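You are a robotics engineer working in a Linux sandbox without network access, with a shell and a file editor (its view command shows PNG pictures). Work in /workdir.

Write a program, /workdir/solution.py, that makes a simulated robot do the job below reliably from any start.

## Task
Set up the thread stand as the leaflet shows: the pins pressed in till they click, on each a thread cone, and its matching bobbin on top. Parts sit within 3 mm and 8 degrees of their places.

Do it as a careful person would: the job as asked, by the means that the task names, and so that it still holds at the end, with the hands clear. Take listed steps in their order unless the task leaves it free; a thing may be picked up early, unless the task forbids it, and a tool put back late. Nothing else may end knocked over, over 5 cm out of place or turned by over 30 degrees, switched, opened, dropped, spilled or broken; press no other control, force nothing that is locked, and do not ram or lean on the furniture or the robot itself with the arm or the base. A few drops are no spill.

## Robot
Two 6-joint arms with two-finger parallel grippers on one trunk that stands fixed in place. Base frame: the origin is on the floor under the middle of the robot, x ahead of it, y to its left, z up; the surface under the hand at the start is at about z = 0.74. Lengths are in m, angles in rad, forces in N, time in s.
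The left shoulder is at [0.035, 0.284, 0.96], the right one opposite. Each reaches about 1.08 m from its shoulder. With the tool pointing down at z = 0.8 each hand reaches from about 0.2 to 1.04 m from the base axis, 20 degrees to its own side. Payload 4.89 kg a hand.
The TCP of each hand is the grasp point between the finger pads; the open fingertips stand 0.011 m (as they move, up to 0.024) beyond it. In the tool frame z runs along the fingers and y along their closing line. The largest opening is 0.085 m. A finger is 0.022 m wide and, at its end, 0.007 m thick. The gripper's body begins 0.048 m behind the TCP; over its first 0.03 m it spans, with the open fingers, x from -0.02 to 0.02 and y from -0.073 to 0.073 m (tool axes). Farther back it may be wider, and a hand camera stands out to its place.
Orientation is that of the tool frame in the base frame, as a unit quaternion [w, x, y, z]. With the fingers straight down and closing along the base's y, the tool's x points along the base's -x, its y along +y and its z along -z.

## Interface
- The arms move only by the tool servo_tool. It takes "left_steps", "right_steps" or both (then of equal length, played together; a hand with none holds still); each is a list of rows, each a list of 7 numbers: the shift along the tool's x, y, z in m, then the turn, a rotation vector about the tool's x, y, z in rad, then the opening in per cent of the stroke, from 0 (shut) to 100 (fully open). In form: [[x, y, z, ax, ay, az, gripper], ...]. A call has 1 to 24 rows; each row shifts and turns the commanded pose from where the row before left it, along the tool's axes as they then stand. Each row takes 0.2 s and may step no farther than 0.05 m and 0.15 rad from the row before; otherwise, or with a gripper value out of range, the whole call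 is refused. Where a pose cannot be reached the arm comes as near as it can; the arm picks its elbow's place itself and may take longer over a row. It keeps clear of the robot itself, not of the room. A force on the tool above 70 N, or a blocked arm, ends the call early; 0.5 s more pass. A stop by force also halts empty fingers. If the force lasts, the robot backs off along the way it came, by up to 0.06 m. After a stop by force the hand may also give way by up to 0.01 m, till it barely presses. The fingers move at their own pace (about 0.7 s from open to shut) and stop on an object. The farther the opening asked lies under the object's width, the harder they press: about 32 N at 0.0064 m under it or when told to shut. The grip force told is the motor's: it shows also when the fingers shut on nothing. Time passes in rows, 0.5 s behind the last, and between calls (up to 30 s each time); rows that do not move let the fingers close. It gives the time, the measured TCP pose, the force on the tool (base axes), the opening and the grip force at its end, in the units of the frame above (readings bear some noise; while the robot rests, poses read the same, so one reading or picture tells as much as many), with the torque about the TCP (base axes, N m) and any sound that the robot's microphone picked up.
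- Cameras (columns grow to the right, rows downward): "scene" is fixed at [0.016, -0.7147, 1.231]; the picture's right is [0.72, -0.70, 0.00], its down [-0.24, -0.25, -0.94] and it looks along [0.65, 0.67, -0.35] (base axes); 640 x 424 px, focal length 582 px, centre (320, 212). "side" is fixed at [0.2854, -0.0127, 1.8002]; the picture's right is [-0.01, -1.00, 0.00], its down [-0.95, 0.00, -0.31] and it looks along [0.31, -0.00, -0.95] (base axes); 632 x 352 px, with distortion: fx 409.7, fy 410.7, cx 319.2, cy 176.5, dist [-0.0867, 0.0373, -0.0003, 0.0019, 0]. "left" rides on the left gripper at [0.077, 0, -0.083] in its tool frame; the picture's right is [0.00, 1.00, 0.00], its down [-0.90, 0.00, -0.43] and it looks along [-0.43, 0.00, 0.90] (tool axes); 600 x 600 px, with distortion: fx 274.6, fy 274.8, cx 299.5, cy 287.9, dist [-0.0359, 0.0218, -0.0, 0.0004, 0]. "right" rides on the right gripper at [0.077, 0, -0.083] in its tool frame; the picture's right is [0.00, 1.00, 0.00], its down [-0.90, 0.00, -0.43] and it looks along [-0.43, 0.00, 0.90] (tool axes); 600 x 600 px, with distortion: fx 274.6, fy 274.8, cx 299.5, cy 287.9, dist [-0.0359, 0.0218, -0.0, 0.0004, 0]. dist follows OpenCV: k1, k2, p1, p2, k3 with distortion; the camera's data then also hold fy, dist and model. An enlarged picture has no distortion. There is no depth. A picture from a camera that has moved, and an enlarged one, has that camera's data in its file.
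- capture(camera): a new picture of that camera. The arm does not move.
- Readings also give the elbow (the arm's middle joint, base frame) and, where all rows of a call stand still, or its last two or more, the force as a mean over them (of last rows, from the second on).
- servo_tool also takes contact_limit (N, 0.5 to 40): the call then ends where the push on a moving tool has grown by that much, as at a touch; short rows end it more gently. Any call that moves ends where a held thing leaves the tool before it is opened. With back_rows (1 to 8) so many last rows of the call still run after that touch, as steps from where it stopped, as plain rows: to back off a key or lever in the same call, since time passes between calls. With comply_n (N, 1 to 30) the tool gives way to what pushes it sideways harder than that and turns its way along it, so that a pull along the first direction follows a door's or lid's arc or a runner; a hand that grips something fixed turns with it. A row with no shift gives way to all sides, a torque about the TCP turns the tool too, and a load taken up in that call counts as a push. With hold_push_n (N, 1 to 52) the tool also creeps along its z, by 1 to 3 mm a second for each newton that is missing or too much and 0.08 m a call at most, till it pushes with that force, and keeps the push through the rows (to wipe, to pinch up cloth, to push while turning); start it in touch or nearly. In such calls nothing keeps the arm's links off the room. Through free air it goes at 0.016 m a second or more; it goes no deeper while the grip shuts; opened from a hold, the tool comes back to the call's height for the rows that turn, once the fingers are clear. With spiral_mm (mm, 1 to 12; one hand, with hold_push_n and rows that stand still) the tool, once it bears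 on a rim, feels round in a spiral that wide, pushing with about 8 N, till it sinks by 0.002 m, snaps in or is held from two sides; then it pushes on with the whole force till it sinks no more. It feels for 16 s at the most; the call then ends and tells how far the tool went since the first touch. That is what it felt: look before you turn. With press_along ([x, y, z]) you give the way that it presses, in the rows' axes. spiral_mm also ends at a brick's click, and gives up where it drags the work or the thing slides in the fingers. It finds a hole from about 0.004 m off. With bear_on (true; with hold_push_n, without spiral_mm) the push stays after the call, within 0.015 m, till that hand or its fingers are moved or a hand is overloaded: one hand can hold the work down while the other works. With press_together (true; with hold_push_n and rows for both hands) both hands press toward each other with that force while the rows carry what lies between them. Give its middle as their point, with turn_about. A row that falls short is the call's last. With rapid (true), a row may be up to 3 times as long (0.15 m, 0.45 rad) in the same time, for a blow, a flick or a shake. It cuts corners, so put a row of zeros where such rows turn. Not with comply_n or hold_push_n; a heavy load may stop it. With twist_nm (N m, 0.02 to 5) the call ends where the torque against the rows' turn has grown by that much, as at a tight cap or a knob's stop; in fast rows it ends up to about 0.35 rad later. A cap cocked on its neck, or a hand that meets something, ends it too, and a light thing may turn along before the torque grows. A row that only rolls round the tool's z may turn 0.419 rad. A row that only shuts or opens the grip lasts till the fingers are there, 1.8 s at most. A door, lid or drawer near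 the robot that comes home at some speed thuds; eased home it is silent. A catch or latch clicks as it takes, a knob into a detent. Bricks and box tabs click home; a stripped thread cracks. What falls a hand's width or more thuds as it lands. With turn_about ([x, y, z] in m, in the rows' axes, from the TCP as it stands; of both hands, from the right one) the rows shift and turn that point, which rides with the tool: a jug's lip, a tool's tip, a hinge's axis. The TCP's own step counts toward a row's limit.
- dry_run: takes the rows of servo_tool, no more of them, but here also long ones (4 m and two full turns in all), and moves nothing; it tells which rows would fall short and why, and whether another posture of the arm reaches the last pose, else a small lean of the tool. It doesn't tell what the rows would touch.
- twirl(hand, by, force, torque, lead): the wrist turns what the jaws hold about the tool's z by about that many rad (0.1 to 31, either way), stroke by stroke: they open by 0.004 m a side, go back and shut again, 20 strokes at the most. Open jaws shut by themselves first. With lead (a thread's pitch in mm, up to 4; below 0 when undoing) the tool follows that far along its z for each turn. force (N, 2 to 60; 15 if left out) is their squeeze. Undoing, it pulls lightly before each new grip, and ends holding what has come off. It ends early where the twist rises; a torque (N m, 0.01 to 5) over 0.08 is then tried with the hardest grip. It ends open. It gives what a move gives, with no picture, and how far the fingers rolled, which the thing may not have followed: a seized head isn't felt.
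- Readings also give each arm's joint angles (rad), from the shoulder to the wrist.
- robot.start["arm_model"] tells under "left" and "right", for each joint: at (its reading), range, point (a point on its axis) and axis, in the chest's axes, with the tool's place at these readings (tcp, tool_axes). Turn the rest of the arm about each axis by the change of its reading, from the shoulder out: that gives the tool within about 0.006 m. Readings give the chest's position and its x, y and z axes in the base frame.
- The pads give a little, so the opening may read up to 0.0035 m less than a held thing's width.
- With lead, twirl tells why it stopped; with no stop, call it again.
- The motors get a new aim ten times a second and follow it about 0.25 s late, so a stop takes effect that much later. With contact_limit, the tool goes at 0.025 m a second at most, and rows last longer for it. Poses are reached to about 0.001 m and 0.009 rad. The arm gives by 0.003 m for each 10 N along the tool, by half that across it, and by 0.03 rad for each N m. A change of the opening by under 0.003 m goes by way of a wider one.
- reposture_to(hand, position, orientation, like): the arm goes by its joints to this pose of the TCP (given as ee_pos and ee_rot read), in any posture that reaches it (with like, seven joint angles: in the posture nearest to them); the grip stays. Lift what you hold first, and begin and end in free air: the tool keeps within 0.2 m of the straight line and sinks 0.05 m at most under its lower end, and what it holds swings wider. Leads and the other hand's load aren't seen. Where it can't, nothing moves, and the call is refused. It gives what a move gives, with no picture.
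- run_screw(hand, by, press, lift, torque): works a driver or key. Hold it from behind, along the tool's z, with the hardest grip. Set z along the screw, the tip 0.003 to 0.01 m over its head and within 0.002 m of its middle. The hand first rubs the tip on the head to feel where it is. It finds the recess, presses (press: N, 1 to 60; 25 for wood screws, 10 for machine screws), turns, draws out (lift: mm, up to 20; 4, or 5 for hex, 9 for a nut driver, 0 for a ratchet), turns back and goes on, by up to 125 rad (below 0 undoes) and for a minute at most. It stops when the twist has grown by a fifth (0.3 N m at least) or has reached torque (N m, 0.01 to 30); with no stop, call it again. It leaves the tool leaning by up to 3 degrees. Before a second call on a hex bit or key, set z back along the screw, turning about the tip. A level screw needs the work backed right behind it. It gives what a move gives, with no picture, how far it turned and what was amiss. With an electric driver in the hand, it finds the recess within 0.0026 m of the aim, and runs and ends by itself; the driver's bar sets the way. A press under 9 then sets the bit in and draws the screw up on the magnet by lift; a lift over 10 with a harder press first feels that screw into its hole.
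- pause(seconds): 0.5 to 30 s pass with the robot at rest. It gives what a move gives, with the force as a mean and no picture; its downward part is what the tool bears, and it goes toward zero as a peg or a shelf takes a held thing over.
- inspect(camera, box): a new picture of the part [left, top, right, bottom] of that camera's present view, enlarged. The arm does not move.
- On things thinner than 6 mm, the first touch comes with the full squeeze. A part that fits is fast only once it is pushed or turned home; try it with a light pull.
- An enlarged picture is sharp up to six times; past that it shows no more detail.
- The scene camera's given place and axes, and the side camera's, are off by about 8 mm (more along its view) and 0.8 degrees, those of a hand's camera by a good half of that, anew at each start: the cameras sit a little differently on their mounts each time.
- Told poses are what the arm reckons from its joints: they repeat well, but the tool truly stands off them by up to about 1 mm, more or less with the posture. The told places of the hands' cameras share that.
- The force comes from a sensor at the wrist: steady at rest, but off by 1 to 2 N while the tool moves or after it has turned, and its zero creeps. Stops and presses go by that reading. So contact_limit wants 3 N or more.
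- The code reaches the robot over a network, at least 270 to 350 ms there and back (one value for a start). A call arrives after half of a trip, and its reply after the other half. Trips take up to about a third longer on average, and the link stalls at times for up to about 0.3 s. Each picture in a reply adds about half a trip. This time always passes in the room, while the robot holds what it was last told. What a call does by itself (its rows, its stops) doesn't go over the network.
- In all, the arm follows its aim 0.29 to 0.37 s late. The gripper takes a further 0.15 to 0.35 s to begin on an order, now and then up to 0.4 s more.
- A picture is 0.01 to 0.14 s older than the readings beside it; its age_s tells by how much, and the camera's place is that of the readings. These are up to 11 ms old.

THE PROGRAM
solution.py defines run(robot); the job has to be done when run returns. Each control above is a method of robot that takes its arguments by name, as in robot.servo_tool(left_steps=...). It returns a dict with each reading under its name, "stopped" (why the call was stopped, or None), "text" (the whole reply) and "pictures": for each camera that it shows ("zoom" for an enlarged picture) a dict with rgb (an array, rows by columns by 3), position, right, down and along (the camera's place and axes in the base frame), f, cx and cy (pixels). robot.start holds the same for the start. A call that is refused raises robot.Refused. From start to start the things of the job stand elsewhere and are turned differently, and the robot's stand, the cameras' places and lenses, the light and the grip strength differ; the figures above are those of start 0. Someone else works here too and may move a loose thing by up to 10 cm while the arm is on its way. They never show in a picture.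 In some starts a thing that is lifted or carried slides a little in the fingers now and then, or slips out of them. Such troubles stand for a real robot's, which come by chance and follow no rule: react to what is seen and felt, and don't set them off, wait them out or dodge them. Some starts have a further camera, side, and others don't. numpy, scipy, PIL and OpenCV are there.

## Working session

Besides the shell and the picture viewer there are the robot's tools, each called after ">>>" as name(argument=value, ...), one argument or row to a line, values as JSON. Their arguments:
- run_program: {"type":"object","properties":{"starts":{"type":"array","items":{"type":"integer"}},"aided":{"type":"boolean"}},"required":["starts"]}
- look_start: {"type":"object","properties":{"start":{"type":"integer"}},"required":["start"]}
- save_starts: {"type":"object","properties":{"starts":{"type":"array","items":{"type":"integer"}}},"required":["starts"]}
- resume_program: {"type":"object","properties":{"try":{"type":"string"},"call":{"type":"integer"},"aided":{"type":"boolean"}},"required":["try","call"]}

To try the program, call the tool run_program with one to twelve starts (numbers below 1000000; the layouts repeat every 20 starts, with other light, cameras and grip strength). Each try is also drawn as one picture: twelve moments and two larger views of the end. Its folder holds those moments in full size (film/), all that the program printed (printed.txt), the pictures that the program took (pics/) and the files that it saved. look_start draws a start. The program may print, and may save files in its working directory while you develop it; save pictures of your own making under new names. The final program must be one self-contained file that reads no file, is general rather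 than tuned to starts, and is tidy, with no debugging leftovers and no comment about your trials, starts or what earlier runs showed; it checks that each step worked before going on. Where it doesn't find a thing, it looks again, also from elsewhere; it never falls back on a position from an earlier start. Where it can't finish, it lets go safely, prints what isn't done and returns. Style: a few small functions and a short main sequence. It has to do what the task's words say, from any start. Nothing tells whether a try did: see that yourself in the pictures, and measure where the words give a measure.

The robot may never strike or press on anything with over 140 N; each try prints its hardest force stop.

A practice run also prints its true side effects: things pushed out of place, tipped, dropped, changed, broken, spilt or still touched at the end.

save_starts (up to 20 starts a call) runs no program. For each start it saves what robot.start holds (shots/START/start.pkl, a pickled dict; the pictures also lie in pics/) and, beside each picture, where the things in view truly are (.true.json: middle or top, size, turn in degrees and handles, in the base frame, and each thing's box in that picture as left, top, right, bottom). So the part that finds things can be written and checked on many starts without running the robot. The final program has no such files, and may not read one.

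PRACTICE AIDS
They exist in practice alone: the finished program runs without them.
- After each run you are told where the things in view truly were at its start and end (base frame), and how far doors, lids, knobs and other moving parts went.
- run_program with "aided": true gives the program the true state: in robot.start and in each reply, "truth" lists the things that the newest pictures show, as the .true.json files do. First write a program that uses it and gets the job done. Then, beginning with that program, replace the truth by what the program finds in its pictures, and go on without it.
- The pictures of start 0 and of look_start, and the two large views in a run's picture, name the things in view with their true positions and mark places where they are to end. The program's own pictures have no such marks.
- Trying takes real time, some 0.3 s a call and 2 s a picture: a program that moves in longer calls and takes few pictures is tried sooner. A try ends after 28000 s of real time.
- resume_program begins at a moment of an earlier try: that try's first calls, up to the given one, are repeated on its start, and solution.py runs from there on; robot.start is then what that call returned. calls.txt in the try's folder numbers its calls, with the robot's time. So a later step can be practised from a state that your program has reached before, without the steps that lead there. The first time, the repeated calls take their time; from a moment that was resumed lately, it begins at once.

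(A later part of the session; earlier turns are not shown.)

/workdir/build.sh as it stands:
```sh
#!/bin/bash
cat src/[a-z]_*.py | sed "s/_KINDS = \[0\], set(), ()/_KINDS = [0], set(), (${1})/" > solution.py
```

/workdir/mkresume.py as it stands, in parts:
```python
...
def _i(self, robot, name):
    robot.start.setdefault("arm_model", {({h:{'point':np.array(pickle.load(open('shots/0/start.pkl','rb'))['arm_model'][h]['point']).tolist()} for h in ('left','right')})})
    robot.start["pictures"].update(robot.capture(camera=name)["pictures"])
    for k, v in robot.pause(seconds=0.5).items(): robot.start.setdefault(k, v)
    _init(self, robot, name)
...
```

```bash
cd /workdir && cat src/c_hand.py src/d_bench.py
```

```text
# ---------------------------------------------------------------- the arms

OPEN = 0.085
TOUCH = 4
CAMERA = pose((0.077, 0, -0.083), (0, -np.arcsin(0.43), 0)) @ pose(turn=np.pi / 2 * UP)


class Hand:
    """One arm: the pose it was last sent to, what it holds, and its camera."""

    def __init__(self, robot, name):
        self.robot, self.name, self.side = robot, name, 1 if name == "left" else -1
        self.base = np.add(robot.start["chest position"], robot.start["arm_model"][name]["point"][0])
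        self.lens = robot.start["pictures"][name]
        self.mount_error, self.height_error, self.reading_error = np.eye(4), 0.0, np.zeros(3)
        self.other, self.parked, self.clicks = None, False, 0
        self.load, self.source, self.width = None, None, 0.0
        self.read(robot.start)
        self.T, self.opening = self.measured(), min(self.gap, OPEN)

    def read(self, reply):
        self.reply, self.gap = reply, reply[self.name + "_finger_gap"]
        self.clicks += any(sound in reply.get("text", "") for sound in ("snap", "click"))

    def measured(self):
        turn = Rotation.from_quat(np.roll(self.reply[self.name + "_ee_rot"], -1)).as_rotvec()
        return pose(self.reply[self.name + "_ee_pos"] - self.reading_error, turn)

    @property
    def held(self):
        return self.load.moved(self.T) if self.load else None

    def wrist(self, T):
        """For a tool pose: the arm's heading, the wrist's three joints, and whether the arm gets there."""
        last = apply(T, (0, 0, -0.242))
        x, y, _ = last - self.base
        heading = np.arctan2(y, x) + self.side * np.arcsin(0.134 / max(np.hypot(x, y), 0.134))
        across = np.array([-np.sin(heading), np.cos(heading), 0])
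        link = np.cross(T[:3, 2], across)
        middle = last - 0.1 * unit(link)
        first = middle + 0.134 * self.side * across
        reached = 0.25 < norm(first - self.base) < 0.805 and norm(link) > 0.45 and unit(link) @ T[:3, 0] < 0.985
        return heading, np.array([first, middle, last]), reached

    def reaches(self, T):
        return self.wrist(T)[2]

    def coordinates(self, T):
        """Position, yaw, pitch and roll, the yaw counted the way that the wrist can turn."""
        yaw, pitch, roll = Rotation.from_matrix(T[:3, :3] * (-1, 1, -1)).as_euler("ZYX")
        heading = self.wrist(T)[0]
        return np.r_[T[:3, 3], heading + (yaw - heading + np.pi) % (2 * np.pi) - np.pi, pitch, -roll]

    def path(self, start, goal):
        a, b = self.coordinates(start), self.coordinates(goal)
        count = 1 + int(max(norm((b - a)[:3]) / 0.04, norm((b - a)[3:]) / 0.11))
        return [tool_pose(c[:3], *c[3:]) for c in np.linspace(a, b, count + 1)[1:]]

    def move(self, *goals, opening=None, **options):
        """Go through the poses in straight lines; False if something stopped the arm."""
        self.opening = self.opening if opening is None else opening
        poses = [self.T]
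        for goal in goals:
            poses += self.path(poses[-1], goal)
        steps = [inv(a) @ b for a, b in zip(poses, poses[1:])]
        rows = [np.r_[step[:3, 3], turn_of(step), min(100, 100 * self.opening / OPEN)].tolist() for step in steps]
        for i in range(0, len(rows), 24):
            self.read(self.robot.servo_tool(**{self.name + "_steps": rows[i:i + 24]}, **options))
            if self.reply["stopped"] or "hold_push_n" in options:
                self.T = self.measured()
                return False
        self.T = poses[-1]
        return True

    def set_jaws(self, opening):
        self.move(self.T, opening=opening)

    def aloft(self, T, load, level=TRAVEL_Z):
        """The pose raised till the gripper and the load are above the level."""
        points = np.vstack([corners(box) for box in gripper_boxes(0)] + (load.solids() if load else []))
        return raised(T, max(0, level - apply(T, points)[:, 2].min()))

    def travel(self, goal, opening=None):
        """Go up, across and down to the goal, unless it is very near, with the other arm out of the way."""
        self.other.park()
        self.parked = False
        if alike(self.T, goal):
            return self.move(goal, goal, opening=opening)
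        up, over = self.aloft(self.T, self.load), self.aloft(goal, self.load)
        return self.move(up, up, *(self.aloft(T, self.load) for T in self.path(up, over)), over, goal, goal, opening=opening)

    def rise(self, *onward):
        up = self.aloft(self.T, self.load)
        return self.move(up, up, *onward)

    def park(self):
        if not self.parked:
            self.parked = self.rise(tool_pose((0.42, 0.52 * self.side, TABLE_Z + 0.3)))

    def look(self, points, margin=15 * MM):
        """An enlarged picture around those of the points that are in sight."""
        whole = View(self.lens["rgb"], self.T @ CAMERA @ self.mount_error, self.lens["f"],
                     np.array([self.lens["cx"], self.lens["cy"]]), self.T, self.gap)
        size, shown = min(whole.rgb.shape[:2]), whole.shows(points)
        pixels = np.clip(whole.project(points), 0, size)[shown | ~shown.any()]
        half = np.clip(np.ptp(pixels, axis=0).max() / 2 + margin / whole.pixel_size(np.mean(points, 0)), size / 12, size / 2)
        middle = np.clip((pixels.min(0) + pixels.max(0)) / 2, half, size - half)
        box = np.r_[middle - half, middle + half].astype(int).tolist()
        picture = self.robot.inspect(camera=self.name, box=box)["pictures"]["zoom"]
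        axes = np.transpose([picture[key] for key in ("right", "down", "along")])
        camera = raised(pose(picture["position"], turn_of(axes)), -self.height_error)
        self.T = camera @ inv(CAMERA)
        self.reading_error += (self.measured() - self.T)[:3, 3] / 4
        return View(picture["rgb"].astype(np.float32) / 255, camera @ self.mount_error, picture["f"],
                    np.array([picture["cx"], picture["cy"]]) - 0.5, self.T, self.gap, self.held)

    def look_over(self, target, distance=0.28, margin=0.29, yaw=0.0, pitch=0.0):
        """Go to where the camera has a free sight of the target, and take a picture of all within the margin."""
        T = tool_pose(target, yaw, pitch) @ pose((-0.04, 0, -distance))
        inward = unit((self.base - target) * (1, 1, 0))
        self.travel(next(filter(self.reaches, (pose(d * inward) @ T for d in np.arange(0, 0.4, 0.01))), T))
        return self.look([target], margin)


def calibrate(hand, stand):
    """Find how the camera really sits on the hand, from the stand's holes seen from all round."""
    sights = []
    for aside, yaw, pitch in ((0.11, 0, 0), (0, 1.5, 0.45), (0, 0.8, -0.4), (-0.08, 0, 0), (0, -0.8, -0.4), (0, -1.5, 0.45)):
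        view = hand.look_over(stand.at(1) + (0, hand.side * aside, 0), 0.13, 0.14, hand.side * yaw, pitch)
        for i, hole in enumerate(stand.holes()):
            seen = locate(view, hole, 0.025, 0.01 * MM, 1e-4)
            if seen.score > 0.7:
                sights.append((view, i, view.project(seen.at(0))))

    def misses(x):
        holes = apply(stand.T @ pose(x[6:9], x[9:]), HOLES["stand"])
        error = pose(x[:3], x[3:6])
        angles = [(replace(view, T=view.T @ error).project(holes[i]) - pixel) / view.f for view, i, pixel in sights]
        return np.r_[np.ravel(angles) / 5e-4, x / 0.01]

    fit = least_squares(misses, np.zeros(12), loss="soft_l1", x_scale=MM)
    if len(sights) < 22 or np.percentile(abs(fit.fun), 85) > 6:
        return None
    T = stand.T @ pose(fit.x[6:9], fit.x[9:])
    hand.mount_error = hand.mount_error @ pose(fit.x[:3], fit.x[3:6])
    hand.height_error += T[2, 3] - TABLE_Z - MAT
    return on_mat(replace(stand, T=T))


def on_mat(board):
    return replace(board, T=pose((*board.at(0)[:2], TABLE_Z + MAT), turn_of(board.T) * UP))


def find_stand(hand):
    for x, y in ((0.66, 0), (0.62, -0.18), (0.62, 0.18), (0.45, 0)):
        stand = search(hand.look_over(np.array([x, y, TABLE_Z])), "stand", "wood")
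        if stand:
            return on_mat(stand)
    return None


def get_bearings(hands):
    """Find the stand and calibrate both cameras on it."""
    stand = None
    for hand in hands:
        for _ in range(3):
            stand = stand or find_stand(hand)
            stand = stand and calibrate(hand, stand)
            if stand:
                break
        else:
            raise Unfinished(f"the {hand.name} camera could not make out the thread stand")
    return stand


# ---------------------------------------------------------------- the table

class Bench:
    """What is known about the things on the table, and which parts are still to be mounted."""

    def __init__(self, stand, todo):
        self.stand, self.todo, self.loose, self.failed_grips = stand, todo, [], []
        self.leaflet = Thing("leaflet", "white", stand.T @ pose((0.194, 0, 0), (0, 0.45, 0)))

    def seat(self, kind, colour):
        """A part as it is to sit at the place of this colour."""
        hole = self.stand.holes()[COLOURS.index(colour)]
        return Thing(kind, {"hole": "dark", "pin": "white"}.get(kind, colour), raised(hole.T, SEAT[kind]))

    def things(self):
        return [self.stand, self.leaflet, *self.loose, *(self.seat(*step) for step in STEPS if step not in self.todo)]

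    def like(self, thing):
        return [other for other in self.loose if (other.kind, other.colour) == (thing.kind, thing.colour)]

    def lacks(self, part):
        """Whether fewer such parts are known than are still to be mounted."""
        return len(self.like(part)) < sum(kind == part.kind and part.colour in (colour, "white") for kind, colour in self.todo)

    def clear_spots(self, part):
        """The part as it could rest on the mat, the roomiest ways first."""
        turns = [pose(turn=yaw * UP) @ LYING for yaw in (-2.3, -1.7, 1.7, 2.3)] if part.lying or part.kind == "pin" else [pose()]
        spots = [part.resting(T, self.stand.at(0) + (x, y, 0)) for T in turns for x in (-0.15, -0.05) for y in spread(0.3, 0.04)]
        room = {spot: min(thing.distance(spot.points) for thing in self.things() if thing is not part) for spot in spots}
        return sorted((spot for spot in spots if room[spot] > 0.02), key=room.get, reverse=True)

    def forget(self, thing):
        for other in self.like(thing):
            if thing.kind != "pin" or norm(other.at(0.5) - thing.at(0.5)) < 0.02:
                self.loose.remove(other)

    def note(self, thing):
        self.forget(thing)
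        self.loose.append(thing)

    def take_in(self, view):
        """Note where the picture shows the parts that are still needed, standing on the table or in their block."""
        wanted = sorted({("block", "wood") if kind == "pin" else (kind, colour) for kind, colour in self.todo})
        for thing in filter(None, (search(view, *names, (self.stand, self.leaflet)) for names in wanted)):
            self.note(on_mat(thing) if thing.kind == "block" else thing)
            for hole in on_mat(thing).holes():
                pin = locate(view, Thing("pin", "white", raised(hole.T, SEAT["pin"])), 5 * MM, MM, 0.04)
                if pin.score > 0.6 and has_colour(view, pin):
                    self.note(pin)


def hunt(bench, hand, view, part, spot):
    """Look closely at what in this picture is most like the fallen part, and note it if it is."""
    known = [thing for thing in bench.things() if thing.kind not in HOLES]
    likeliest = search_fallen(view, part, spot, 0.15, known)[0]
    if likeliest.score > 0.6 and has_colour(view, likeliest):
        view = hand.look_over(likeliest.at(0.5), 0.18, 0.08)
        guesses = search_fallen(view, part, likeliest.at(0.5), 0.03, known)
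        part = ranked(locate(view, guess, 15 * MM, 30 * MM, 0.8) for guess in guesses[:3])[0]
        if part.score > 0.65 and has_colour(view, part):
            bench.note(part)


def survey(bench, hands, wanted, near=None):
    """Look over the table, then again from another side, till the wanted parts are found.

    Given the place near which a part went missing, begin there and reckon that it may have fallen.
    """
    spots = [bench.stand.at(0) + (x, y, 0) for y in (0.11, 0.33, -0.33, -0.11) for x in (-0.13, 0.08)]
    if near is not None:
        spots = sorted([np.r_[near[:2], TABLE_Z], *spots], key=lambda spot: norm((spot - near)[:2]))
    for yaw, spot in product((0, 1.5), spots):
        if not any(map(bench.lacks, wanted)):
            return
        hand = min(hands, key=lambda hand: norm(hand.base - spot) + 0.1 * hand.parked)
        view = hand.look_over(spot, yaw=-hand.side * yaw)
        if near is not None:
            hunt(bench, hand, view, wanted[0], spot)
        if any(map(bench.lacks, wanted)):
            bench.take_in(view)
```

```bash
cd /workdir && cat src/e_task.py
```

```text
# ---------------------------------------------------------------- choosing a grip

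# Across each part and along it: the width between the pads, the height on the part at which it is
# pinched, and how far the fingertips reach past that point.
ACROSS = {"pin": (6, 83, 16), "cone": (33, 42, 11), "bobbin": (25, 6.5, 4)}
ALONG = {"pin": (8.6, 16.3, -3.6), "cone": (56, 28, 8), "bobbin": (11.5, 5.7, 4)}


def grips(part):
    """Ways to take the part, the plainest first: (tool pose in the part's frame, width between the pads)."""
    def grip(width, height, depth, pitch=0.0, roll=0.0, aside=0):
        return tool_pose(height * MM * UP, 0, pitch, roll) @ pose((aside * MM, 0, depth * MM - fingertip(width * MM))), width * MM

    width, height, depth = ACROSS[part.kind]
    ways = [grip(width, height, depth, pitch) for pitch in (0, -0.25, 0.25, -0.5, 0.5)]
    if not part.lying:
        return ways
    heights = (50, 36, 64, 80) if part.kind == "pin" else (ALONG[part.kind][1], height)
    return ([grip(width, at, min(depth, 0.8 * width), pitch) for pitch in (-1.6, 1.6, -1.1, 1.1, -0.5) for at in heights] + ways
            + [grip(*ALONG[part.kind], roll=side * np.pi / 2, aside=aside) for aside in (0, 7, -7) for side in (1, -1)])


def opening_for(part, width):
    return width + (8 if part.lying else 14) * MM


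def best_pose(bench, hand, part, load, width):
    """(Cost, tool pose) for the roomiest way to hold the part as `load` where it is."""
    gripper = gripper_points(opening_for(part, width))
    others = [thing for thing in bench.things() if thing is not part and not thing.carries(part)]
    floor = part.points[:, 2].min() + 1.5 * MM
    options = [(np.inf, None)]
    for spin in np.arange(24) * np.pi / 12:
        T = part.T @ pose(turn=spin * UP) @ inv(load.T)
        yaw, pitch, roll = hand.coordinates(T)[3:]
        if abs(pitch) > (1.2 if part.lying else 0.8) or abs(roll) > 0.5:
            continue
        T = raised(T, max(0, floor - apply(T, gripper[gripper[:, 2] > 0])[:, 2].min()))
        points, (heading, wrist, reached) = apply(T, gripper), hand.wrist(T)
        if reached and hand.reaches(raised(hand.aloft(T, load), 0.02)) and min(points[:, 2].min(), wrist[:, 2].min() - 0.08) > TABLE_Z:
            room = min(min(thing.distance(points), thing.distance(wrist) - 0.07) for thing in others)
            twist = abs(yaw - heading) + abs(yaw - hand.coordinates(hand.T)[3])
            slant = abs(pitch) + 8 * part.lying * max(0, abs(roll) - 0.1)
            failures = sum(alike(T, failed) for failed in bench.failed_grips)
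            if room > -MM:
                options.append((10 * MM / np.clip(room, MM, 15 * MM) + 0.1 * twist + 1.5 * slant + 10 * failures, T))
    return min(options, key=lambda option: option[0])


def best_grip(bench, hands, part, seat, limit=np.inf):
    """(Hand, tool pose, width) for a grip that suits where the part is and its seat, if one is given; or None."""
    least, best = limit, None
    for rank, (grip, width) in enumerate(grips(part)):
        load = replace(part, T=inv(grip))
        for hand in hands:
            cost, T = best_pose(bench, hand, part, load, width)
            if seat and cost < least:
                cost += best_pose(bench, hand, seat, load, width)[0]
            cost += 0.05 * rank + 0.2 * hand.parked
            if cost < least:
                least, best = cost, (hand, T, width)
        if least < (3 if seat else 1.5):
            break
    return best


def choose(bench, hands, seat):
    """The next part to take, with the seat if it can go straight there; else it is only to be moved clear."""
    parts = sorted(bench.like(seat), key=lambda part: norm(part.at(0.5) - seat.at(0.5)))
    if not parts:
        raise Unfinished(f"no {seat.colour} {seat.kind} was found")
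    return next((way for way in product(parts, (seat, None)) if best_grip(bench, hands, *way)), (parts[0], None))


# ---------------------------------------------------------------- picking and placing

def holds(hand):
    """Whether the fingers still have the part between them."""
    if hand.reply["stopped"]:
        hand.set_jaws(0)
    return abs(hand.gap / hand.width - 1) < 0.6


def release(hand):
    hand.set_jaws(opening_for(hand.held, hand.width))
    hand.load = None
    hand.rise()


def set_down(hand, T=None):
    """Put the held part down at this tool pose, or else where it was taken from."""
    T = hand.source.T @ inv(hand.load.T) if T is None else T
    if holds(hand) and hand.travel(raised(T, 0.035)):
        hand.move(raised(T, -0.04), contact_limit=TOUCH)
    release(hand)


def set_clear(bench, hands, hand, seat):
    """Put the held part down in the open, so that it can be taken from there to the seat."""
    for limit, spot in product((7, np.inf), bench.clear_spots(hand.source)):
        T = best_pose(bench, hand, spot, hand.load, hand.width)[1]
        if T is not None and best_grip(bench, hands, spot, seat, limit):
            set_down(hand, T)
            return bench.note(spot)


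def drag_clear(bench, hands, part):
    """Set the shut fingers on a part that they cannot get round, and draw it toward the open."""
    def room(points, way):
        swept = np.vstack([points + share * way for share in (0, 0.5, 1)])
        return min(thing.distance(swept) for thing in bench.things() if thing is not part)

    way = max(circle(0.035, 0, 8), key=lambda way: room(part.points + way / 3 + MM * UP, way * 2 / 3) - 0.1 * way[0])
    top, side = np.r_[part.at(0.5)[:2], part.points[:, 2].max()], np.cross(UP, unit(way))
    poses = [pose(top + aside * side, lean * side) @ tool_pose(fingertip(0) * UP, yaw)
             for aside in MM * np.array((0, 4, -4, 8, -8)) for lean in (0, 0.3) for yaw in spread(1.6, np.pi / 4)]
    for least, T, hand in product((5 * MM, 2 * MM, 0), poses, hands):
        if hand.reaches(hand.aloft(T, None)) and room(apply(T, gripper_points(0)), way) > least:
            bench.forget(part)
            hand.travel(hand.aloft(T, None), 0)
            hand.move(raised(T, -0.012), contact_limit=TOUCH)
            hand.move(*(pose(share * way) @ hand.T for share in np.linspace(0, 1, 10)), hold_push_n=TOUCH)
            return hand.rise()


def pick(bench, hands, part, seat):
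    """Take the part, looking at it from high up and from close by; gives the hand that has it."""
    hand, T, width = best_grip(bench, hands, part, seat)
    grip = inv(part.T) @ T
    hand.travel(hand.aloft(T, None), opening_for(part, width))
    for margin in (0.08, 0.03):
        view = hand.look([part.at(share) for share in np.linspace(0, 1, 9)], margin)
        if margin > 0.05:
            bench.take_in(view)
        bench.forget(part)
        part = locate(view, part, 12 * MM, 6 * MM, 0.25 if part.lying else min(8 * MM / part.length, 0.25))
        if part.score < 0.55 or not has_colour(view, part):
            return None
        bench.note(part)
        _, T, width = best_grip(bench, [hand], part, seat) or (hand, part.T @ grip, width)
        if not hand.travel(hand.aloft(T, None, part.points[:, 2].max() + 0.015), opening_for(part, width)):
            return None
    if not hand.move(T, raised(T, -5 * MM * part.lying), contact_limit=TOUCH):
        hand.move(raised(hand.T, fingertip(width) - fingertip(hand.gap)))
    hand.load, hand.source, hand.width = part.moved(inv(hand.T)), part, width
    if hand.T[2, 3] - T[2, 3] < 4.5 * MM:
        hand.set_jaws(0)
        if holds(hand):
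            bench.forget(part)
            return hand
    bench.failed_grips.append(T)
    return release(hand)


def see_load(view):
    """The held part, which may have slid down in the fingers, or tipped, or both."""
    slid = locate(view, view.held, 3 * MM, 25 * MM, 0.02)
    tipped = locate(view, view.held, 12 * MM, MM if slid.score > 0.75 else 25 * MM, 0.3)
    return ranked([slid, tipped])[0]


def aim(bench, hand, kind, colour):
    """From one picture of the held part and its support: the tool pose that seats the part, or None."""
    support = bench.seat(SUPPORT[kind], colour)
    view = hand.look(np.r_[support.points, hand.held.points])
    held = see_load(view)
    if held.score < 0.65:
        return None
    hand.load = held.moved(inv(hand.T))
    if norm(held.at(0) - view.held.at(0)) > 8 * MM:
        return None
    seen = locate(replace(view, held=held), support, 15 * MM, 0.1 * MM, 0.002)
    if seen.score < 0.5:
        bench.stand = find_stand(hand) or bench.stand
        return None
    bench.stand = bench.stand.moved(pose((seen.at(1) - support.at(1)) * (1, 1, 0)))
    upright = turned(hand.T, np.cross(held.axis, UP), held.at(0))
    return pose(bench.seat(kind, colour).at(0) - held.at(0)) @ upright


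def insert(hand, goal):
    """Lower the held part onto its support, and push a pin till it clicks; False if it does not go home."""
    kind, hand.clicks = hand.load.kind, 0
    entry = raised(goal, STROKE[kind] + 5 * MM)
    if hand.move(entry, entry):
        hand.move(raised(goal, -4 * MM), contact_limit=TOUCH)
    if not holds(hand) or hand.T[2, 3] - goal[2, 3] > 9 * MM:
        return False
    for beyond in (7.5 * MM, 12 * MM):
        if kind == "pin" and not hand.clicks:
            hand.move(raised(goal, -beyond), raised(goal, -beyond), contact_limit=30)
            hand.move(hand.measured(), hand.measured())
    return kind != "pin" or hand.clicks > 0


def sits(bench, hand, seat):
    """Whether a picture shows a part on its seat; one that is near the seat is noted as loose."""
    view = hand.look(seat.points)
    part = locate(view, seat, 12 * MM, 12 * MM, 0.04)
    if part.score < 0.55 or not has_colour(view, part):
        return False
    if norm(part.at(0) - seat.at(0)) > 3 * MM:
        bench.note(part)
        return False
    return True


def place(bench, hand, kind, colour):
    """Bring the held part to its seat and let go; True if it was heard or seen to sit there."""
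    for nudge in (0, 0, 0, 1.5, -1.5, 3, -3):
        goal = best_pose(bench, hand, bench.seat(kind, colour), hand.load, hand.width)[1]
        if goal is None:
            break
        hand.travel(raised(goal @ pose((0 if kind == "pin" else -0.015, 0, 0)), STROKE[kind] + 0.03))
        goal = aim(bench, hand, kind, colour) if holds(hand) else None
        home = goal is not None and insert(hand, goal @ pose((nudge * MM, 0, 0)))
        if home or not holds(hand):
            release(hand)
            return home and kind == "pin" or sits(bench, hand, bench.seat(kind, colour))
    return False


# ---------------------------------------------------------------- the job

def mount(bench, hands, kind, colour):
    """Get one part onto its seat, finding it again if it is moved or falls."""
    for _ in range(10):
        seat = bench.seat(kind, colour)
        survey(bench, hands, [seat], near=min(hands, key=lambda hand: hand.parked).T[:3, 3])
        part, goal = choose(bench, hands, seat)
        if not best_grip(bench, hands, part, goal):
            drag_clear(bench, hands, part)
            continue
        hand = pick(bench, hands, part, goal)
        if hand and goal and place(bench, hand, kind, colour):
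            return
        if hand and not goal:
            set_clear(bench, hands, hand, seat)
        if hand and hand.load:
            set_down(hand)
    raise Unfinished(f"the {kind} for the {colour} place could not be mounted")


def run(robot):
    hands = right, left = Hand(robot, "right"), Hand(robot, "left")
    right.other, left.other = left, right
    todo = list(STEPS)
    try:
        bench = Bench(get_bearings(hands), todo)
        survey(bench, hands, [bench.seat(*step) for step in STEPS])
        for step in STEPS:
            mount(bench, hands, *step)
            todo.remove(step)
        print("The thread stand is set up.")
    except (Unfinished, robot.Refused) as reason:
        print(f"Stopped: {reason}. Not done:", ", ".join(f"{colour} {kind}" for kind, colour in todo))
    for hand in hands:
        if hand.load:
            set_down(hand)
        hand.park()
```

>>> resume_program(
  try="016_start13",
  call=429,
)

```text
start 13: the program crashed; ended at 1267 s after 0 calls; force stops 0; side effects: none; picture: runs/019_start13/film.png
truly, at the start (base frame, m): red thread cone middle [0.603, 0.292, 0.771], turned -105.0 degrees; large red bobbin middle [0.465, -0.089, 0.749], turned 98.0 degrees; orange thread cone middle [0.467, 0.149, 0.771], turned 40.0 degrees; large orange bobbin middle [0.6, -0.32, 0.749], turned 27.0 degrees; yellow thread cone middle [0.509, 0.366, 0.771], turned 127.0 degrees; large yellow bobbin middle [0.782, 0.049, 0.749], turned -160.0 degrees; green thread cone middle [0.471, 0.271, 0.771], turned -35.0 degrees; large green bobbin middle [0.648, -0.369, 0.747], turned -68.0 degrees; blue thread cone middle [0.723, 0.214, 0.771], turned 30.0 degrees; large blue bobbin middle [0.511, -0.202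, 0.749], turned -88.0 degrees; purple thread cone middle [0.603, 0.227, 0.771], turned -179.0 degrees; large purple bobbin middle [0.465, -0.226, 0.749], turned 175.0 degrees; spool pin middle [0.688, -0.167, 0.798], turned -90.0 degrees; spool pin middle [0.688, -0.215, 0.798], turned -90.0 degrees; spool pin middle [0.688, -0.263, 0.798], turned -90.0 degrees; spool pin middle [0.736, -0.167, 0.798], turned -90.0 degrees
truly, at the end (base frame, m): red thread cone middle [0.67, 0.093, 0.824], turned 83.0 degrees; large red bobbin middle [0.617, 0.049, 0.771], turned 87.0 degrees; orange thread cone middle [0.67, 0.02, 0.824], turned -9.0 degrees; large orange bobbin middle [0.6, -0.32, 0.749], turned 27.0 degrees; yellow thread cone middle [0.67, -0.054, 0.824], turned 84.0 degrees; large yellow bobbin middle [0.782, 0.049, 0.749], turned -160.0 degrees; green thread cone middle [0.602, 0.095, 0.802], turned 52.0 degrees; large green bobbin middle [0.648, -0.369, 0.747], turned -68.0 degrees; blue thread cone middle [0.602, 0.021, 0.802], turned -7.0 degrees; large blue bobbin middle [0.511, -0.202, 0.749], turned -88.0 degrees; purple thread cone middle [0.602, -0.054, 0.802], turned 128.0 degrees; large purple bobbin middle [0.465, -0.226, 0.749], turned 175.0 degrees; spool pin middle [0.67, 0.094, 0.824], turned -90.0 degrees; spool pin middle [0.671, -0.054, 0.824], turned -90.0 degrees; spool pin middle [0.602, 0.021, 0.803], turned -90.0 degrees; spool pin middle [0.67, 0.02, 0.824], turned -105.0 degrees
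Traceback (most recent call last):
  File "solution.py", line 1065, in run
    _RNG = np.random.default_rng(int(robot.start['pictures']['left']['rgb'].sum()))
                                     ~~~~~~~~~~~~~~~~~~~~~~~^^^^^^^^
KeyError: 'left'
```

```bash
cd /workdir && cat src/z_log.py; cat t40.py; cat t15.py; cat dr.sh ev.sh sh.sh
```

```text
import pickle as _pickle, time as _time, sys as _sys, traceback as _tb, re as _re
np.set_printoptions(precision=2, suppress=True, linewidth=220)
_LOG = []
_F = open('log.txt', 'w', buffering=1)
_N = [0, 0.0]
def _p(*a): print('#%d t=%.0f' % tuple(_N), *a, file=_F)
def _s(x):
    if isinstance(x, Thing): return '%s/%s@%s ax%s s%.2f' % (x.kind, x.colour, (x.at(0) * 1000).round(1), np.array2string(x.axis, precision=3), x.score)
    if isinstance(x, Hand): return x.name
    if isinstance(x, np.ndarray) and x.shape == (4, 4):
        return 'T%s%s' % ((x[:3, 3] * 1000).round(1), np.array2string(Rotation.from_matrix(x[:3, :3] * (-1, 1, -1)).as_euler("ZYX"), precision=3))
    if isinstance(x, list) and len(x) > 6: return _s(x[0]) if x[0].kind != 'leaflet' else ''
    if isinstance(x, (tuple, list)): return '(' + ' '.join(map(_s, x[:4])) + ')'
    if isinstance(x, (View, Bench)): return ''
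    if isinstance(x, float): return '%.4g' % x
    return str(x)
_look = Hand.look
def _logged_look(self, *a, **k):
    if _KINDS and _N[0] - _BEGAN[0] > 75: raise Unfinished('DEV CAP')
    v = _look(self, *a, **k)
    by = _sys._getframe(1).f_code.co_name
    if by == 'look_over': by = _sys._getframe(2).f_code.co_name
    _LOG.append(dict(T=v.T, f=v.f, centre=v.centre, tool=v.tool, gap=v.gap, hand=self.name, by=by,
                     held=None if v.held is None else (v.held.kind, v.held.colour, v.held.T)))
    _pickle.dump(_LOG, open('views.pkl', 'wb'))
    _p('   view', len(_LOG) - 1, self.name, by, _s(v.tool))
    return v
Hand.look = _logged_look
def _wrap(name, only=None):
    f = globals()[name]
    def g(*a, **k):
        t = _time.process_time(); by = _sys._getframe(1).f_code.co_name
        r = f(*a, **k)
        if only is None or by in only: _p(name, by, *map(_s, a), '->', _s(r), '(%.1fs)' % (_time.process_time() - t))
        return r
    globals()[name] = g
_wrap('best_grip', ('pick',))
for _n in 'calibrate find_stand pick aim insert place sits survey search_fallen set_down set_clear drag_clear choose'.split():
    if _n in globals(): _wrap(_n)
_wrap('locate', ('pick', 'aim', 'sits', 'see_load', 'hunt'))
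_wrap('best_pose', ('place',))
_note = Bench.note
def _logged_note(self, t):
    if not any(norm(o.at(0.5) - t.at(0.5)) < 0.008 for o in self.like(t)) and _sys._getframe(2).f_code.co_name not in ('pick', 'g'): _p('  note', _s(t))
    _note(self, t)
Bench.note = _logged_note
class _Robot:
    def __init__(self, r): self._r = r
    def __getattr__(self, n):
        f = getattr(self._r, n)
        if n in ('start', 'Refused'): return f
        def g(**k):
            if _DROP[0] and n == 'servo_tool':
                key = [a for a in k if 'steps' in a][0]; rows = k[key]; w = _DROP[0]; _DROP[0] = 0
                j = int(_RNG.integers(2, max(3, len(rows) - 1))); _p('DEVDROP at row', j, 'of', len(rows))
                g(**{key: rows[:j] + [row[:6] + [100 * (w + .005) / OPEN] for row in rows[j:j + 4]]})
                return dict(g(**{key: [[0] * 7] * 4}), stopped='dev drop')
            r = f(**k); _N[0] += 1
            if 'time_s' in r:
                _N[1] = r['time_s']; h = 'left' if 'left_steps' in k else 'right'
                extra = [l for l in r['text'].split('\n') if not _re.match(r'(time_s|left|right|chest)', l) and l.strip()]
                _p('     ', n[:5], h[0], len(k.get(h + '_steps', ())), {a: b for a, b in k.items() if 'steps' not in a} or '', (np.array(r[h + '_ee_pos']) * 1000).round(1),
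                   'F', r[h + '_force'], 'gap %.1f' % (r[h + '_finger_gap'] * 1000), r[h + '_grip_force'], ' | '.join(extra).replace("the force on the tool changed by as much as was asked; the commanded pose now lies on the row's line, as far along as the tool got", 'TOUCH')[:400])
            for t in r.get('truth') or []:
                key = (t['name'], tuple(t['centre']), t.get('tilt'))
                if key not in _SEEN:
                    if _N[0] > 60: _p('        TRUE', t['name'], t['centre'], 'tilt', t.get('tilt'), t.get('foot_top_z'))
                    _SEEN.add(key)
            return r
        return g
_SEEN = set()
_DROP, _DROPPED, _KINDS = [0], set(), ()
_place = place
def place(bench, hand, kind, colour):
    if kind in _KINDS and (kind, colour) not in _DROPPED and not hand.source.lying:
        _DROPPED.add((kind, colour)); _DROP[0] = hand.width
    return _place(bench, hand, kind, colour)
_mount = mount
def mount(bench, hands, kind, colour):
    if _KINDS and STEPS.index((kind, colour)) > STEPS.index((_KINDS[-1], 'purple')): raise Unfinished('DEV END')
    _BEGAN[0] = _N[0]
    try: return _mount(bench, hands, kind, colour)
    except Unfinished as e:
        if not _KINDS: raise
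        _p('DEVFAIL', kind, colour, e); print('DEVFAIL', kind, colour, e); _BEGAN[0] = _N[0]
        for h in hands:
            if h.load: set_down(h)
_BEGAN = [999]
_run = run
def run(robot):
    global _RNG
    _RNG = np.random.default_rng(int(robot.start['pictures']['left']['rgb'].sum()))
    try: _run(_Robot(robot))
    except Exception: _p(_tb.format_exc()); print('CRASH', _tb.format_exc()[-300:])
    print('t', _N, 'cpu %.0f' % _time.process_time())
from t35 import *
def fake(self,*g,**k): print('   ',self.name,self.coordinates(g[-1])*(1000,1000,1000,1,1,1),k);self.T=g[-1];return True
Hand.move=fake;Hand.park=lambda s:0;Hand.travel=lambda s,T,o:setattr(s,'T',T);Hand.rise=lambda s:0
for s,c,step in ((13,429,('bobbin','red')),(12,411,('bobbin','red')),(4,666,('bobbin','blue')),(1,331,('cone','blue')),(12,462,('bobbin','yellow'))):
    r='016_start%d'%s;b=bench_for(s,r,step)
    p=[th(re.search(TH,l)) for l in open(f'runs/{r}/log.txt') if '  note %s/%s'%step in l and int(l.split()[0][1:])<=c][-1];b.note(p)
    t=time.time();print(s,step,p.at(.5)*1000,p.axis,bool(best_grip(b,hands,p,None)));drag_clear(b,hands,p);print(time.time()-t)
exec(open('dev.py').read())
class R: pass
import collections
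for n in range(20):
    r=R();r.start=pickle.load(open(f'shots/{n}/start.pkl','rb'))
    hands=[Hand(r,'right'),Hand(r,'left')]
    tr=truth(n);pins=[]
    for f in glob.glob(f'/workdir/shots/{n}/pics/*.true.json'):
        d=json.load(open(f));d=d if isinstance(d,list) else d.get('things',d)
        pins+=[t['centre'] for t in d if 'pin' in t['name']]
    pins=np.array(pins);b=np.r_[pins[:,0].min()+.024,pins[:,1].max()-.048,.743]
    block=Thing('block','wood',pose(b));stand=Thing('stand','wood',pose(b-(.075,-.235,0)))
    bench=Bench(stand,list(STEPS));bench.note(block)
    for h in block.holes(): bench.note(Thing('pin','white',raised(h.T,-.012)))
    for (k,c),t in tr.items(): bench.note(Thing(k,c,pose(np.array(t['centre'])-PROFILES[k][-1,1]/2*UP)))
    out=[];t0=time.time()
    for st in STEPS:
        seat=bench.seat(*st);part=min(bench.like(seat),key=lambda p:norm(p.at(0)-seat.at(0)))
        h,T,w=best_grip(bench,hands,part,seat)
        if h:
            load=part.moved(inv(T));c1=best_pose(bench,h,part,load,w)[0];h.T=T;bench.forget(part);c2,T2=best_pose(bench,h,seat,load,w);h.T=T2
            a=h.coordinates(T);out.append('%s%s%s'%(h.name[0],'' if abs(a[4])<.01 else 'p%.2f'%a[4],'' if max(c1,c2)<1.3 else '(%.1f %.1f)'%(c1,c2)))
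        else: out.append('NONE');bench.forget(part)
        bench.todo.remove(st)
    print(n,stand.at(0)[:2],*out,round(time.time()-t0))
#!/bin/bash
# one line per drop
for d in "$@"; do echo "== $d $(head -c 150 $d/printed.txt | head -1) $(tail -1 $d/printed.txt)"; grep -E "DEVDROP|DEVFAIL|left the tool|locate hunt|pick mount.*-> None|place mount.*False|insert.*False|set_clear|drag_clear|thud|aim place.*None" $d/log.txt | grep -v set_down | sed -E 's/ +/ /g; s/\([0-9.]+s\)//; s/locate hunt .*->/hunt/; s/pick mount .*->/pick/; s/servo.*heard/heard/; s/servo.*left the tool.*/LEFT/; s/_clear.*/_clear/; s/ t=[0-9]+//' | cut -c1-110 | tr '\n' ';' | sed 's/\(#[0-9]*\) DEVDROP/\n\1 DROP/g' | cut -c1-${W:-600}; echo; done
#!/bin/bash
# unusual events in the given runs
for d in "$@"; do echo "== $d $(tail -1 $d/printed.txt)"; grep -E "left the tool|thud|pop|pick mount.*-> None|place mount.*False|aim place.*None|insert.*False|set_down|search_fallen|find_stand aim|Traceback|stopped" $d/log.txt | grep -v "TOUCH$" | sed -E 's/ +/ /g; s/ax\[[^]]*\]//g; s/\([0-9.]+s\)//; s/\(right left\) //; s/the commanded pose.*//' | cut -c1-170 | head -${N:-14}; done
#!/bin/bash
# usage: sh.sh run from to
awk -v a=$2 -v b=$3 '{n=substr($1,2)+0} n>=a && n<=b' runs/$1/log.txt | grep -v "search_fallen\|survey\|best_pose\|best_grip\|aim place" | sed -E 's/ +/ /g; s/\([0-9.]+s\)//; s/ ax\[0\. 0\. 1\.\] s0.00//g; s/locate (\w+) .*->/\1 ->/; s/(pick|place|choose) mount .*->/\1 ->/; s/\{.contact_limit.: ([0-9]+)\}/cl\1/; s/servo //; s/ t=[0-9]+//' | cut -c1-${4:-200}
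```

```bash
cd /workdir && sed -i "s/int(robot.start\['pictures'\]\['left'\]\['rgb'\].sum())/int(list(robot.start['pictures'].values())[-1]['rgb'].sum()) if robot.start.get('pictures') else 0/" src/z_log.py && sed -i 's/robot.start\["pictures"\].update(/robot.start.setdefault("pictures", {{}}).update(/' mkresume.py && python mkresume.py 016_start13 429 bobbin red && tail -22 solution.py | cut -c1-200
```

```text
_run = run
def run(robot):
    global _RNG
    _RNG = np.random.default_rng(int(list(robot.start['pictures'].values())[-1]['rgb'].sum()) if robot.start.get('pictures') else 0)
    try: _run(_Robot(robot))
    except Exception: _p(_tb.format_exc()); print('CRASH', _tb.format_exc()[-300:])
    print('t', _N, 'cpu %.0f' % _time.process_time())

def _run(robot):
    hands = right, left = Hand(robot, "right"), Hand(robot, "left")
    right.other, left.other = left, right
    for h in hands: h.mount_error, h.height_error = np.array({'right': ([[0.9999346395332206, 0.007479562471555355, 0.008647127083731894, 0.003757637008832998], [-0.007520403299536132, 0.9999606749460
    b = Bench(Thing("stand", "wood", np.array([[1.0, 0.0, 0.0, 0.6361999999999997], [0.0, 1.0, 0.0, 0.02019999999999998], [0.0, 0.0, 1.0, 0.743], [0.0, 0.0, 0.0, 1.0]])), [('bobbin', 'red'), ('bobbin'
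    b.loose = [Thing(k, c, np.array(T)) for k, c, T in [('block', 'wood', [[1.0, 0.0, 0.0, 0.7109], [0.0, 1.0, 0.0, -0.21380000000000002], [0.0, 0.0, 1.0, 0.743], [0.0, 0.0, 0.0, 1.0]]), ('bobbin', 'y
    mount(b, hands, *('bobbin', 'red'))
_init = Hand.__init__
def _i(self, robot, name):
    robot.start.setdefault("arm_model", {'left': {'point': [[0.06, 0.42, 0.0], [0.0346, 0.2843, 0.0], [0.0346, 0.2843, 0.0], [0.0706, 0.4109, 0.4248], [0.4498, 0.34, 0.3551], [0.4265, 0.2151, 0.3551],
    robot.start.setdefault("pictures", {}).update(robot.capture(camera=name)["pictures"])
    for k, v in robot.pause(seconds=0.5).items(): robot.start.setdefault(k, v)
    _init(self, robot, name)
Hand.__init__ = _i
```

>>> resume_program(
  try="016_start13",
  call=429,
)

```text
start 13: the program ran to its end; ended at 1601 s after 81 calls; force stops 0; side effects: none; picture: runs/020_start13/film.png
truly, at the start (base frame, m): red thread cone middle [0.603, 0.292, 0.771], turned -105.0 degrees; large red bobbin middle [0.465, -0.089, 0.749], turned 98.0 degrees; orange thread cone middle [0.467, 0.149, 0.771], turned 40.0 degrees; large orange bobbin middle [0.6, -0.32, 0.749], turned 27.0 degrees; yellow thread cone middle [0.509, 0.366, 0.771], turned 127.0 degrees; large yellow bobbin middle [0.782, 0.049, 0.749], turned -160.0 degrees; green thread cone middle [0.471, 0.271, 0.771], turned -35.0 degrees; large green bobbin middle [0.648, -0.369, 0.747], turned -68.0 degrees; blue thread cone middle [0.723, 0.214, 0.771], turned 30.0 degrees; large blue bobbin middle [0.511, -0.202, 0.749], turned -88.0 degrees; purple thread cone middle [0.603, 0.227, 0.771], turned -179.0 degrees; large purple bobbin middle [0.465, -0.226, 0.749], turned 175.0 degrees;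 spool pin middle [0.688, -0.167, 0.798], turned -90.0 degrees; spool pin middle [0.688, -0.215, 0.798], turned -90.0 degrees; spool pin middle [0.688, -0.263, 0.798], turned -90.0 degrees; spool pin middle [0.736, -0.167, 0.798], turned -90.0 degrees
truly, at the end (base frame, m): red thread cone middle [0.67, 0.093, 0.824], turned 83.0 degrees; large red bobbin middle [0.584, 0.05, 0.771], turned 87.0 degrees; orange thread cone middle [0.67, 0.02, 0.824], turned -9.0 degrees; large orange bobbin middle [0.6, -0.32, 0.749], turned 27.0 degrees; yellow thread cone middle [0.67, -0.054, 0.824], turned 84.0 degrees; large yellow bobbin middle [0.782, 0.049, 0.749], turned -160.0 degrees; green thread cone middle [0.602, 0.095, 0.802], turned 52.0 degrees; large green bobbin middle [0.648, -0.369, 0.747], turned -68.0 degrees; blue thread cone middle [0.602, 0.018, 0.802], turned 38.0 degrees; large blue bobbin middle [0.511, -0.202, 0.749], turned -88.0 degrees; purple thread cone middle [0.602, -0.054, 0.802], turned 128.0 degrees; large purple bobbin middle [0.465, -0.226, 0.749], turned 175.0 degrees; spool pin middle [0.67, 0.094, 0.824], turned -90.0 degrees; spool pin middle [0.671, -0.054, 0.824], turned -90.0 degrees; spool pin middle [0.602, 0.019, 0.803], turned -90.0 degrees; spool pin middle [0.67, 0.02, 0.824], turned -105.0 degrees
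CRASH unt
    try: return _mount(bench, hands, kind, colour)
                ~~~~~~^^^^^^^^^^^^^^^^^^^^^^^^^^^^
  File "solution.py", line 952, in mount
    raise Unfinished(f"the {kind} for the {colour} place could not be mounted")
<run_path>.Unfinished: the bobbin for the red place could not be mounted

t [177, 1600.7] cpu 148
```

```bash
cd /workdir && ./sh.sh 020_start13 0 135 230
```

```text
#2 pause r 0 {'seconds': 0.5} [ 423.1 -518.8 1042.4] F [0.3, 0.3, 0.0] gap 38.8 0.1 
#4 pause r 0 {'seconds': 0.5} [ 423.1 -518.8 1042.5] F [0.3, 0.1, -0.2] gap 38.8 0.0 
#100 choose -> (bobbin/red@[618.1 50. 764.9] ax[-0.147 -0.061 0.987] s0.00 None) 
#101 l 16 [ 421.3 521.2 1039. ] F [2.0, 1.5, -1.1] gap 47.2 0.1 
#102 r 21 [609.1 57. 925.6] F [2.3, -2.5, -0.5] gap 0.0 26.0 
#103 r 4 cl4 [610.2 57.3 800.4] F [-0.1, 0.1, 0.9] gap 0.0 25.3 stopped in row 4 (right hand): TOUCH
#104 r 10 {'hold_push_n': 4} [577.3 57.4 800.3] F [3.5, 0.8, 10.0] gap 0.0 25.1 
#105 r 5 [577.4 57.2 920.4] F [-0.1, 0.2, -0.1] gap 0.0 25.4 
#105 drag_clear mount (right left) bobbin/red@[618.1 50. 764.9] ax[-0.147 -0.061 0.987] s0.00 -> True 
#106 r 20 [ 618. 57. 1014.7] F [-1.9, 2.5, 0.2] gap 0.0 26.1 
#108 r 7 [623.9 49.6 949. ] F [-2.2, 2.3, 0.9] gap 0.0 25.6 
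#109 view 1 right hunt T[623.4 49. 949.2][ 0.005 0.001 -0.002]
#109 note bobbin/red@[585.5 49.2 765.1] ax[-0.192 -0.023 0.981] s0.89
#109 choose -> (bobbin/red@[585.5 49.2 765.1] ax[-0.192 -0.023 0.981] s0.89 bobbin/red@[670.2 94.2 852. ]) 
#110 r 22 [581.4 49.2 924.6] F [-4.6, 5.0, 1.2] gap 38.8 0.0 
#111 view 2 right pick T[580.5 48.5 924.6][ 1.824 0.026 -0.192]
#111 pick -> bobbin/red@[585. 49.1 764.9] ax[-0.152 -0.018 0.988] s0.57 
#112 r 8 [582.5 49.4 818.3] F [-4.7, 4.9, 1.4] gap 38.8 0.0 
#113 view 3 right pick T[581.8 48.9 818.8][ 1.834 0.023 -0.155]
#113 pick -> bobbin/red@[583.9 48.7 765.6] ax[-0.032 0.008 0.999] s0.40 
#113 pick -> None 
#114 r 24 [ 622.5 50.3 1020. ] F [-2.1, 2.8, 0.1] gap 38.8 0.0 
#116 r 7 [624.4 49.1 948.5] F [-2.3, 2.6, 0.3] gap 38.8 0.0 
#117 view 5 right hunt T[624. 48.3 948.5][-0.007 0. 0.002]
#117 note bobbin/red@[585.4 49.3 765.2] ax[-0.169 -0.037 0.985] s0.89
#117 choose -> (bobbin/red@[585.4 49.3 765.2] ax[-0.169 -0.037 0.985] s0.89 bobbin/red@[670.2 94.2 852. ]) 
#118 r 22 [581.8 48.7 924.7] F [-4.4, 4.9, 1.4] gap 38.8 0.1 
#119 view 6 right pick T[580.8 48.1 924.6][ 1.833 0.01 -0.179]
#119 pick -> bobbin/red@[584.9 49.1 765.1] ax[-0.131 -0.009 0.991] s0.59 
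#120 r 8 [582.2 50.2 817.8] F [-4.8, 4.8, 1.3] gap 38.8 0.1 
#121 view 7 right pick T[581.2 49.6 817.9][ 1.825 0.025 -0.13 ]
#121 pick -> bobbin/red@[583.6 48.5 765.5] ax[-0.026 0.011 1. ] s0.43 
#121 pick -> None 
#122 r 24 [ 622.9 50. 1020.5] F [-2.0, 2.6, 0.3] gap 38.8 0.1 
#124 r 7 [624.6 49.4 948.4] F [-2.4, 2.5, 0.9] gap 38.8 0.1 
#125 view 9 right hunt T[623.9 48.9 948.6][-0.002 -0.004 0.001]
#125 note bobbin/red@[585.1 48.5 765.2] ax[-0.157 0.065 0.985] s0.89
#125 choose -> (bobbin/red@[585.1 48.5 765.2] ax[-0.157 0.065 0.985] s0.89 bobbin/red@[670.2 94.2 852. ]) 
#126 r 22 [581.5 50.4 925.5] F [-4.8, 4.9, 1.5] gap 38.8 0.0 
#127 view 10 right pick T[580.6 49.9 925.6][ 1.834 0.103 -0.128]
#127 pick -> bobbin/red@[584.7 48.8 765.4] ax[-0.13 0.029 0.991] s0.58 
#128 r 8 [582.8 50.4 819. ] F [-4.8, 4.8, 1.3] gap 38.8 0.1 
#129 view 11 right pick T[581.9 49.8 819.2][ 1.835 0.065 -0.119]
#129 pick -> bobbin/red@[583.8 48.6 765.8] ax[-0.034 0.018 0.999] s0.42 
#129 pick -> None 
#130 r 24 [ 622. 50.2 1019.8] F [-2.2, 2.4, 0.4] gap 38.8 0.0 
#132 r 7 [624.1 49.4 949.2] F [-2.4, 2.5, 0.8] gap 38.8 0.0 
#133 view 13 right hunt T[623.5 48.5 949.1][ 0.001 -0.002 0. ]
#133 note bobbin/red@[585.7 49.2 764.9] ax[-0.196 -0.021 0.98 ] s0.90
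#133 choose -> (bobbin/red@[585.7 49.2 764.9] ax[-0.196 -0.021 0.98 ] s0.90 bobbin/red@[670.2 94.2 852. ]) 
#134 r 22 [581.7 49.4 925.1] F [-4.4, 4.7, 1.3] gap 38.8 0.0 
#135 view 14 right pick T[580.5 48.8 925.1][ 1.825 0.029 -0.19 ]
#135 pick -> bobbin/red@[584.8 49. 765. ] ax[-0.13 -0.003 0.991] s0.59 
 File "solution.py", line 1066, in run
 try: _run(_Robot(robot))
 ~~~~^^^^^^^^^^^^^^^
 File "solution.py", line 1076, in _run
 mount(b, hands, *('bobbin', 'red'))
 ~~~~~^^^^^^^^^^^^^^^^^^^^^^^^^^^^^^
 File "solution.py", line 1055, in mount
 try: return _mount(bench, hands, kind, colour)
 ~~~~~~^^^^^^^^^^^^^^^^^^^^^^^^^^^^
 File "solution.py", line 952, in mount
 raise Unfinished(f"the {kind} for the {colour} place could not be mounted")
<run_path>.Unfinished: the bobbin for the red place could not be mounted
```

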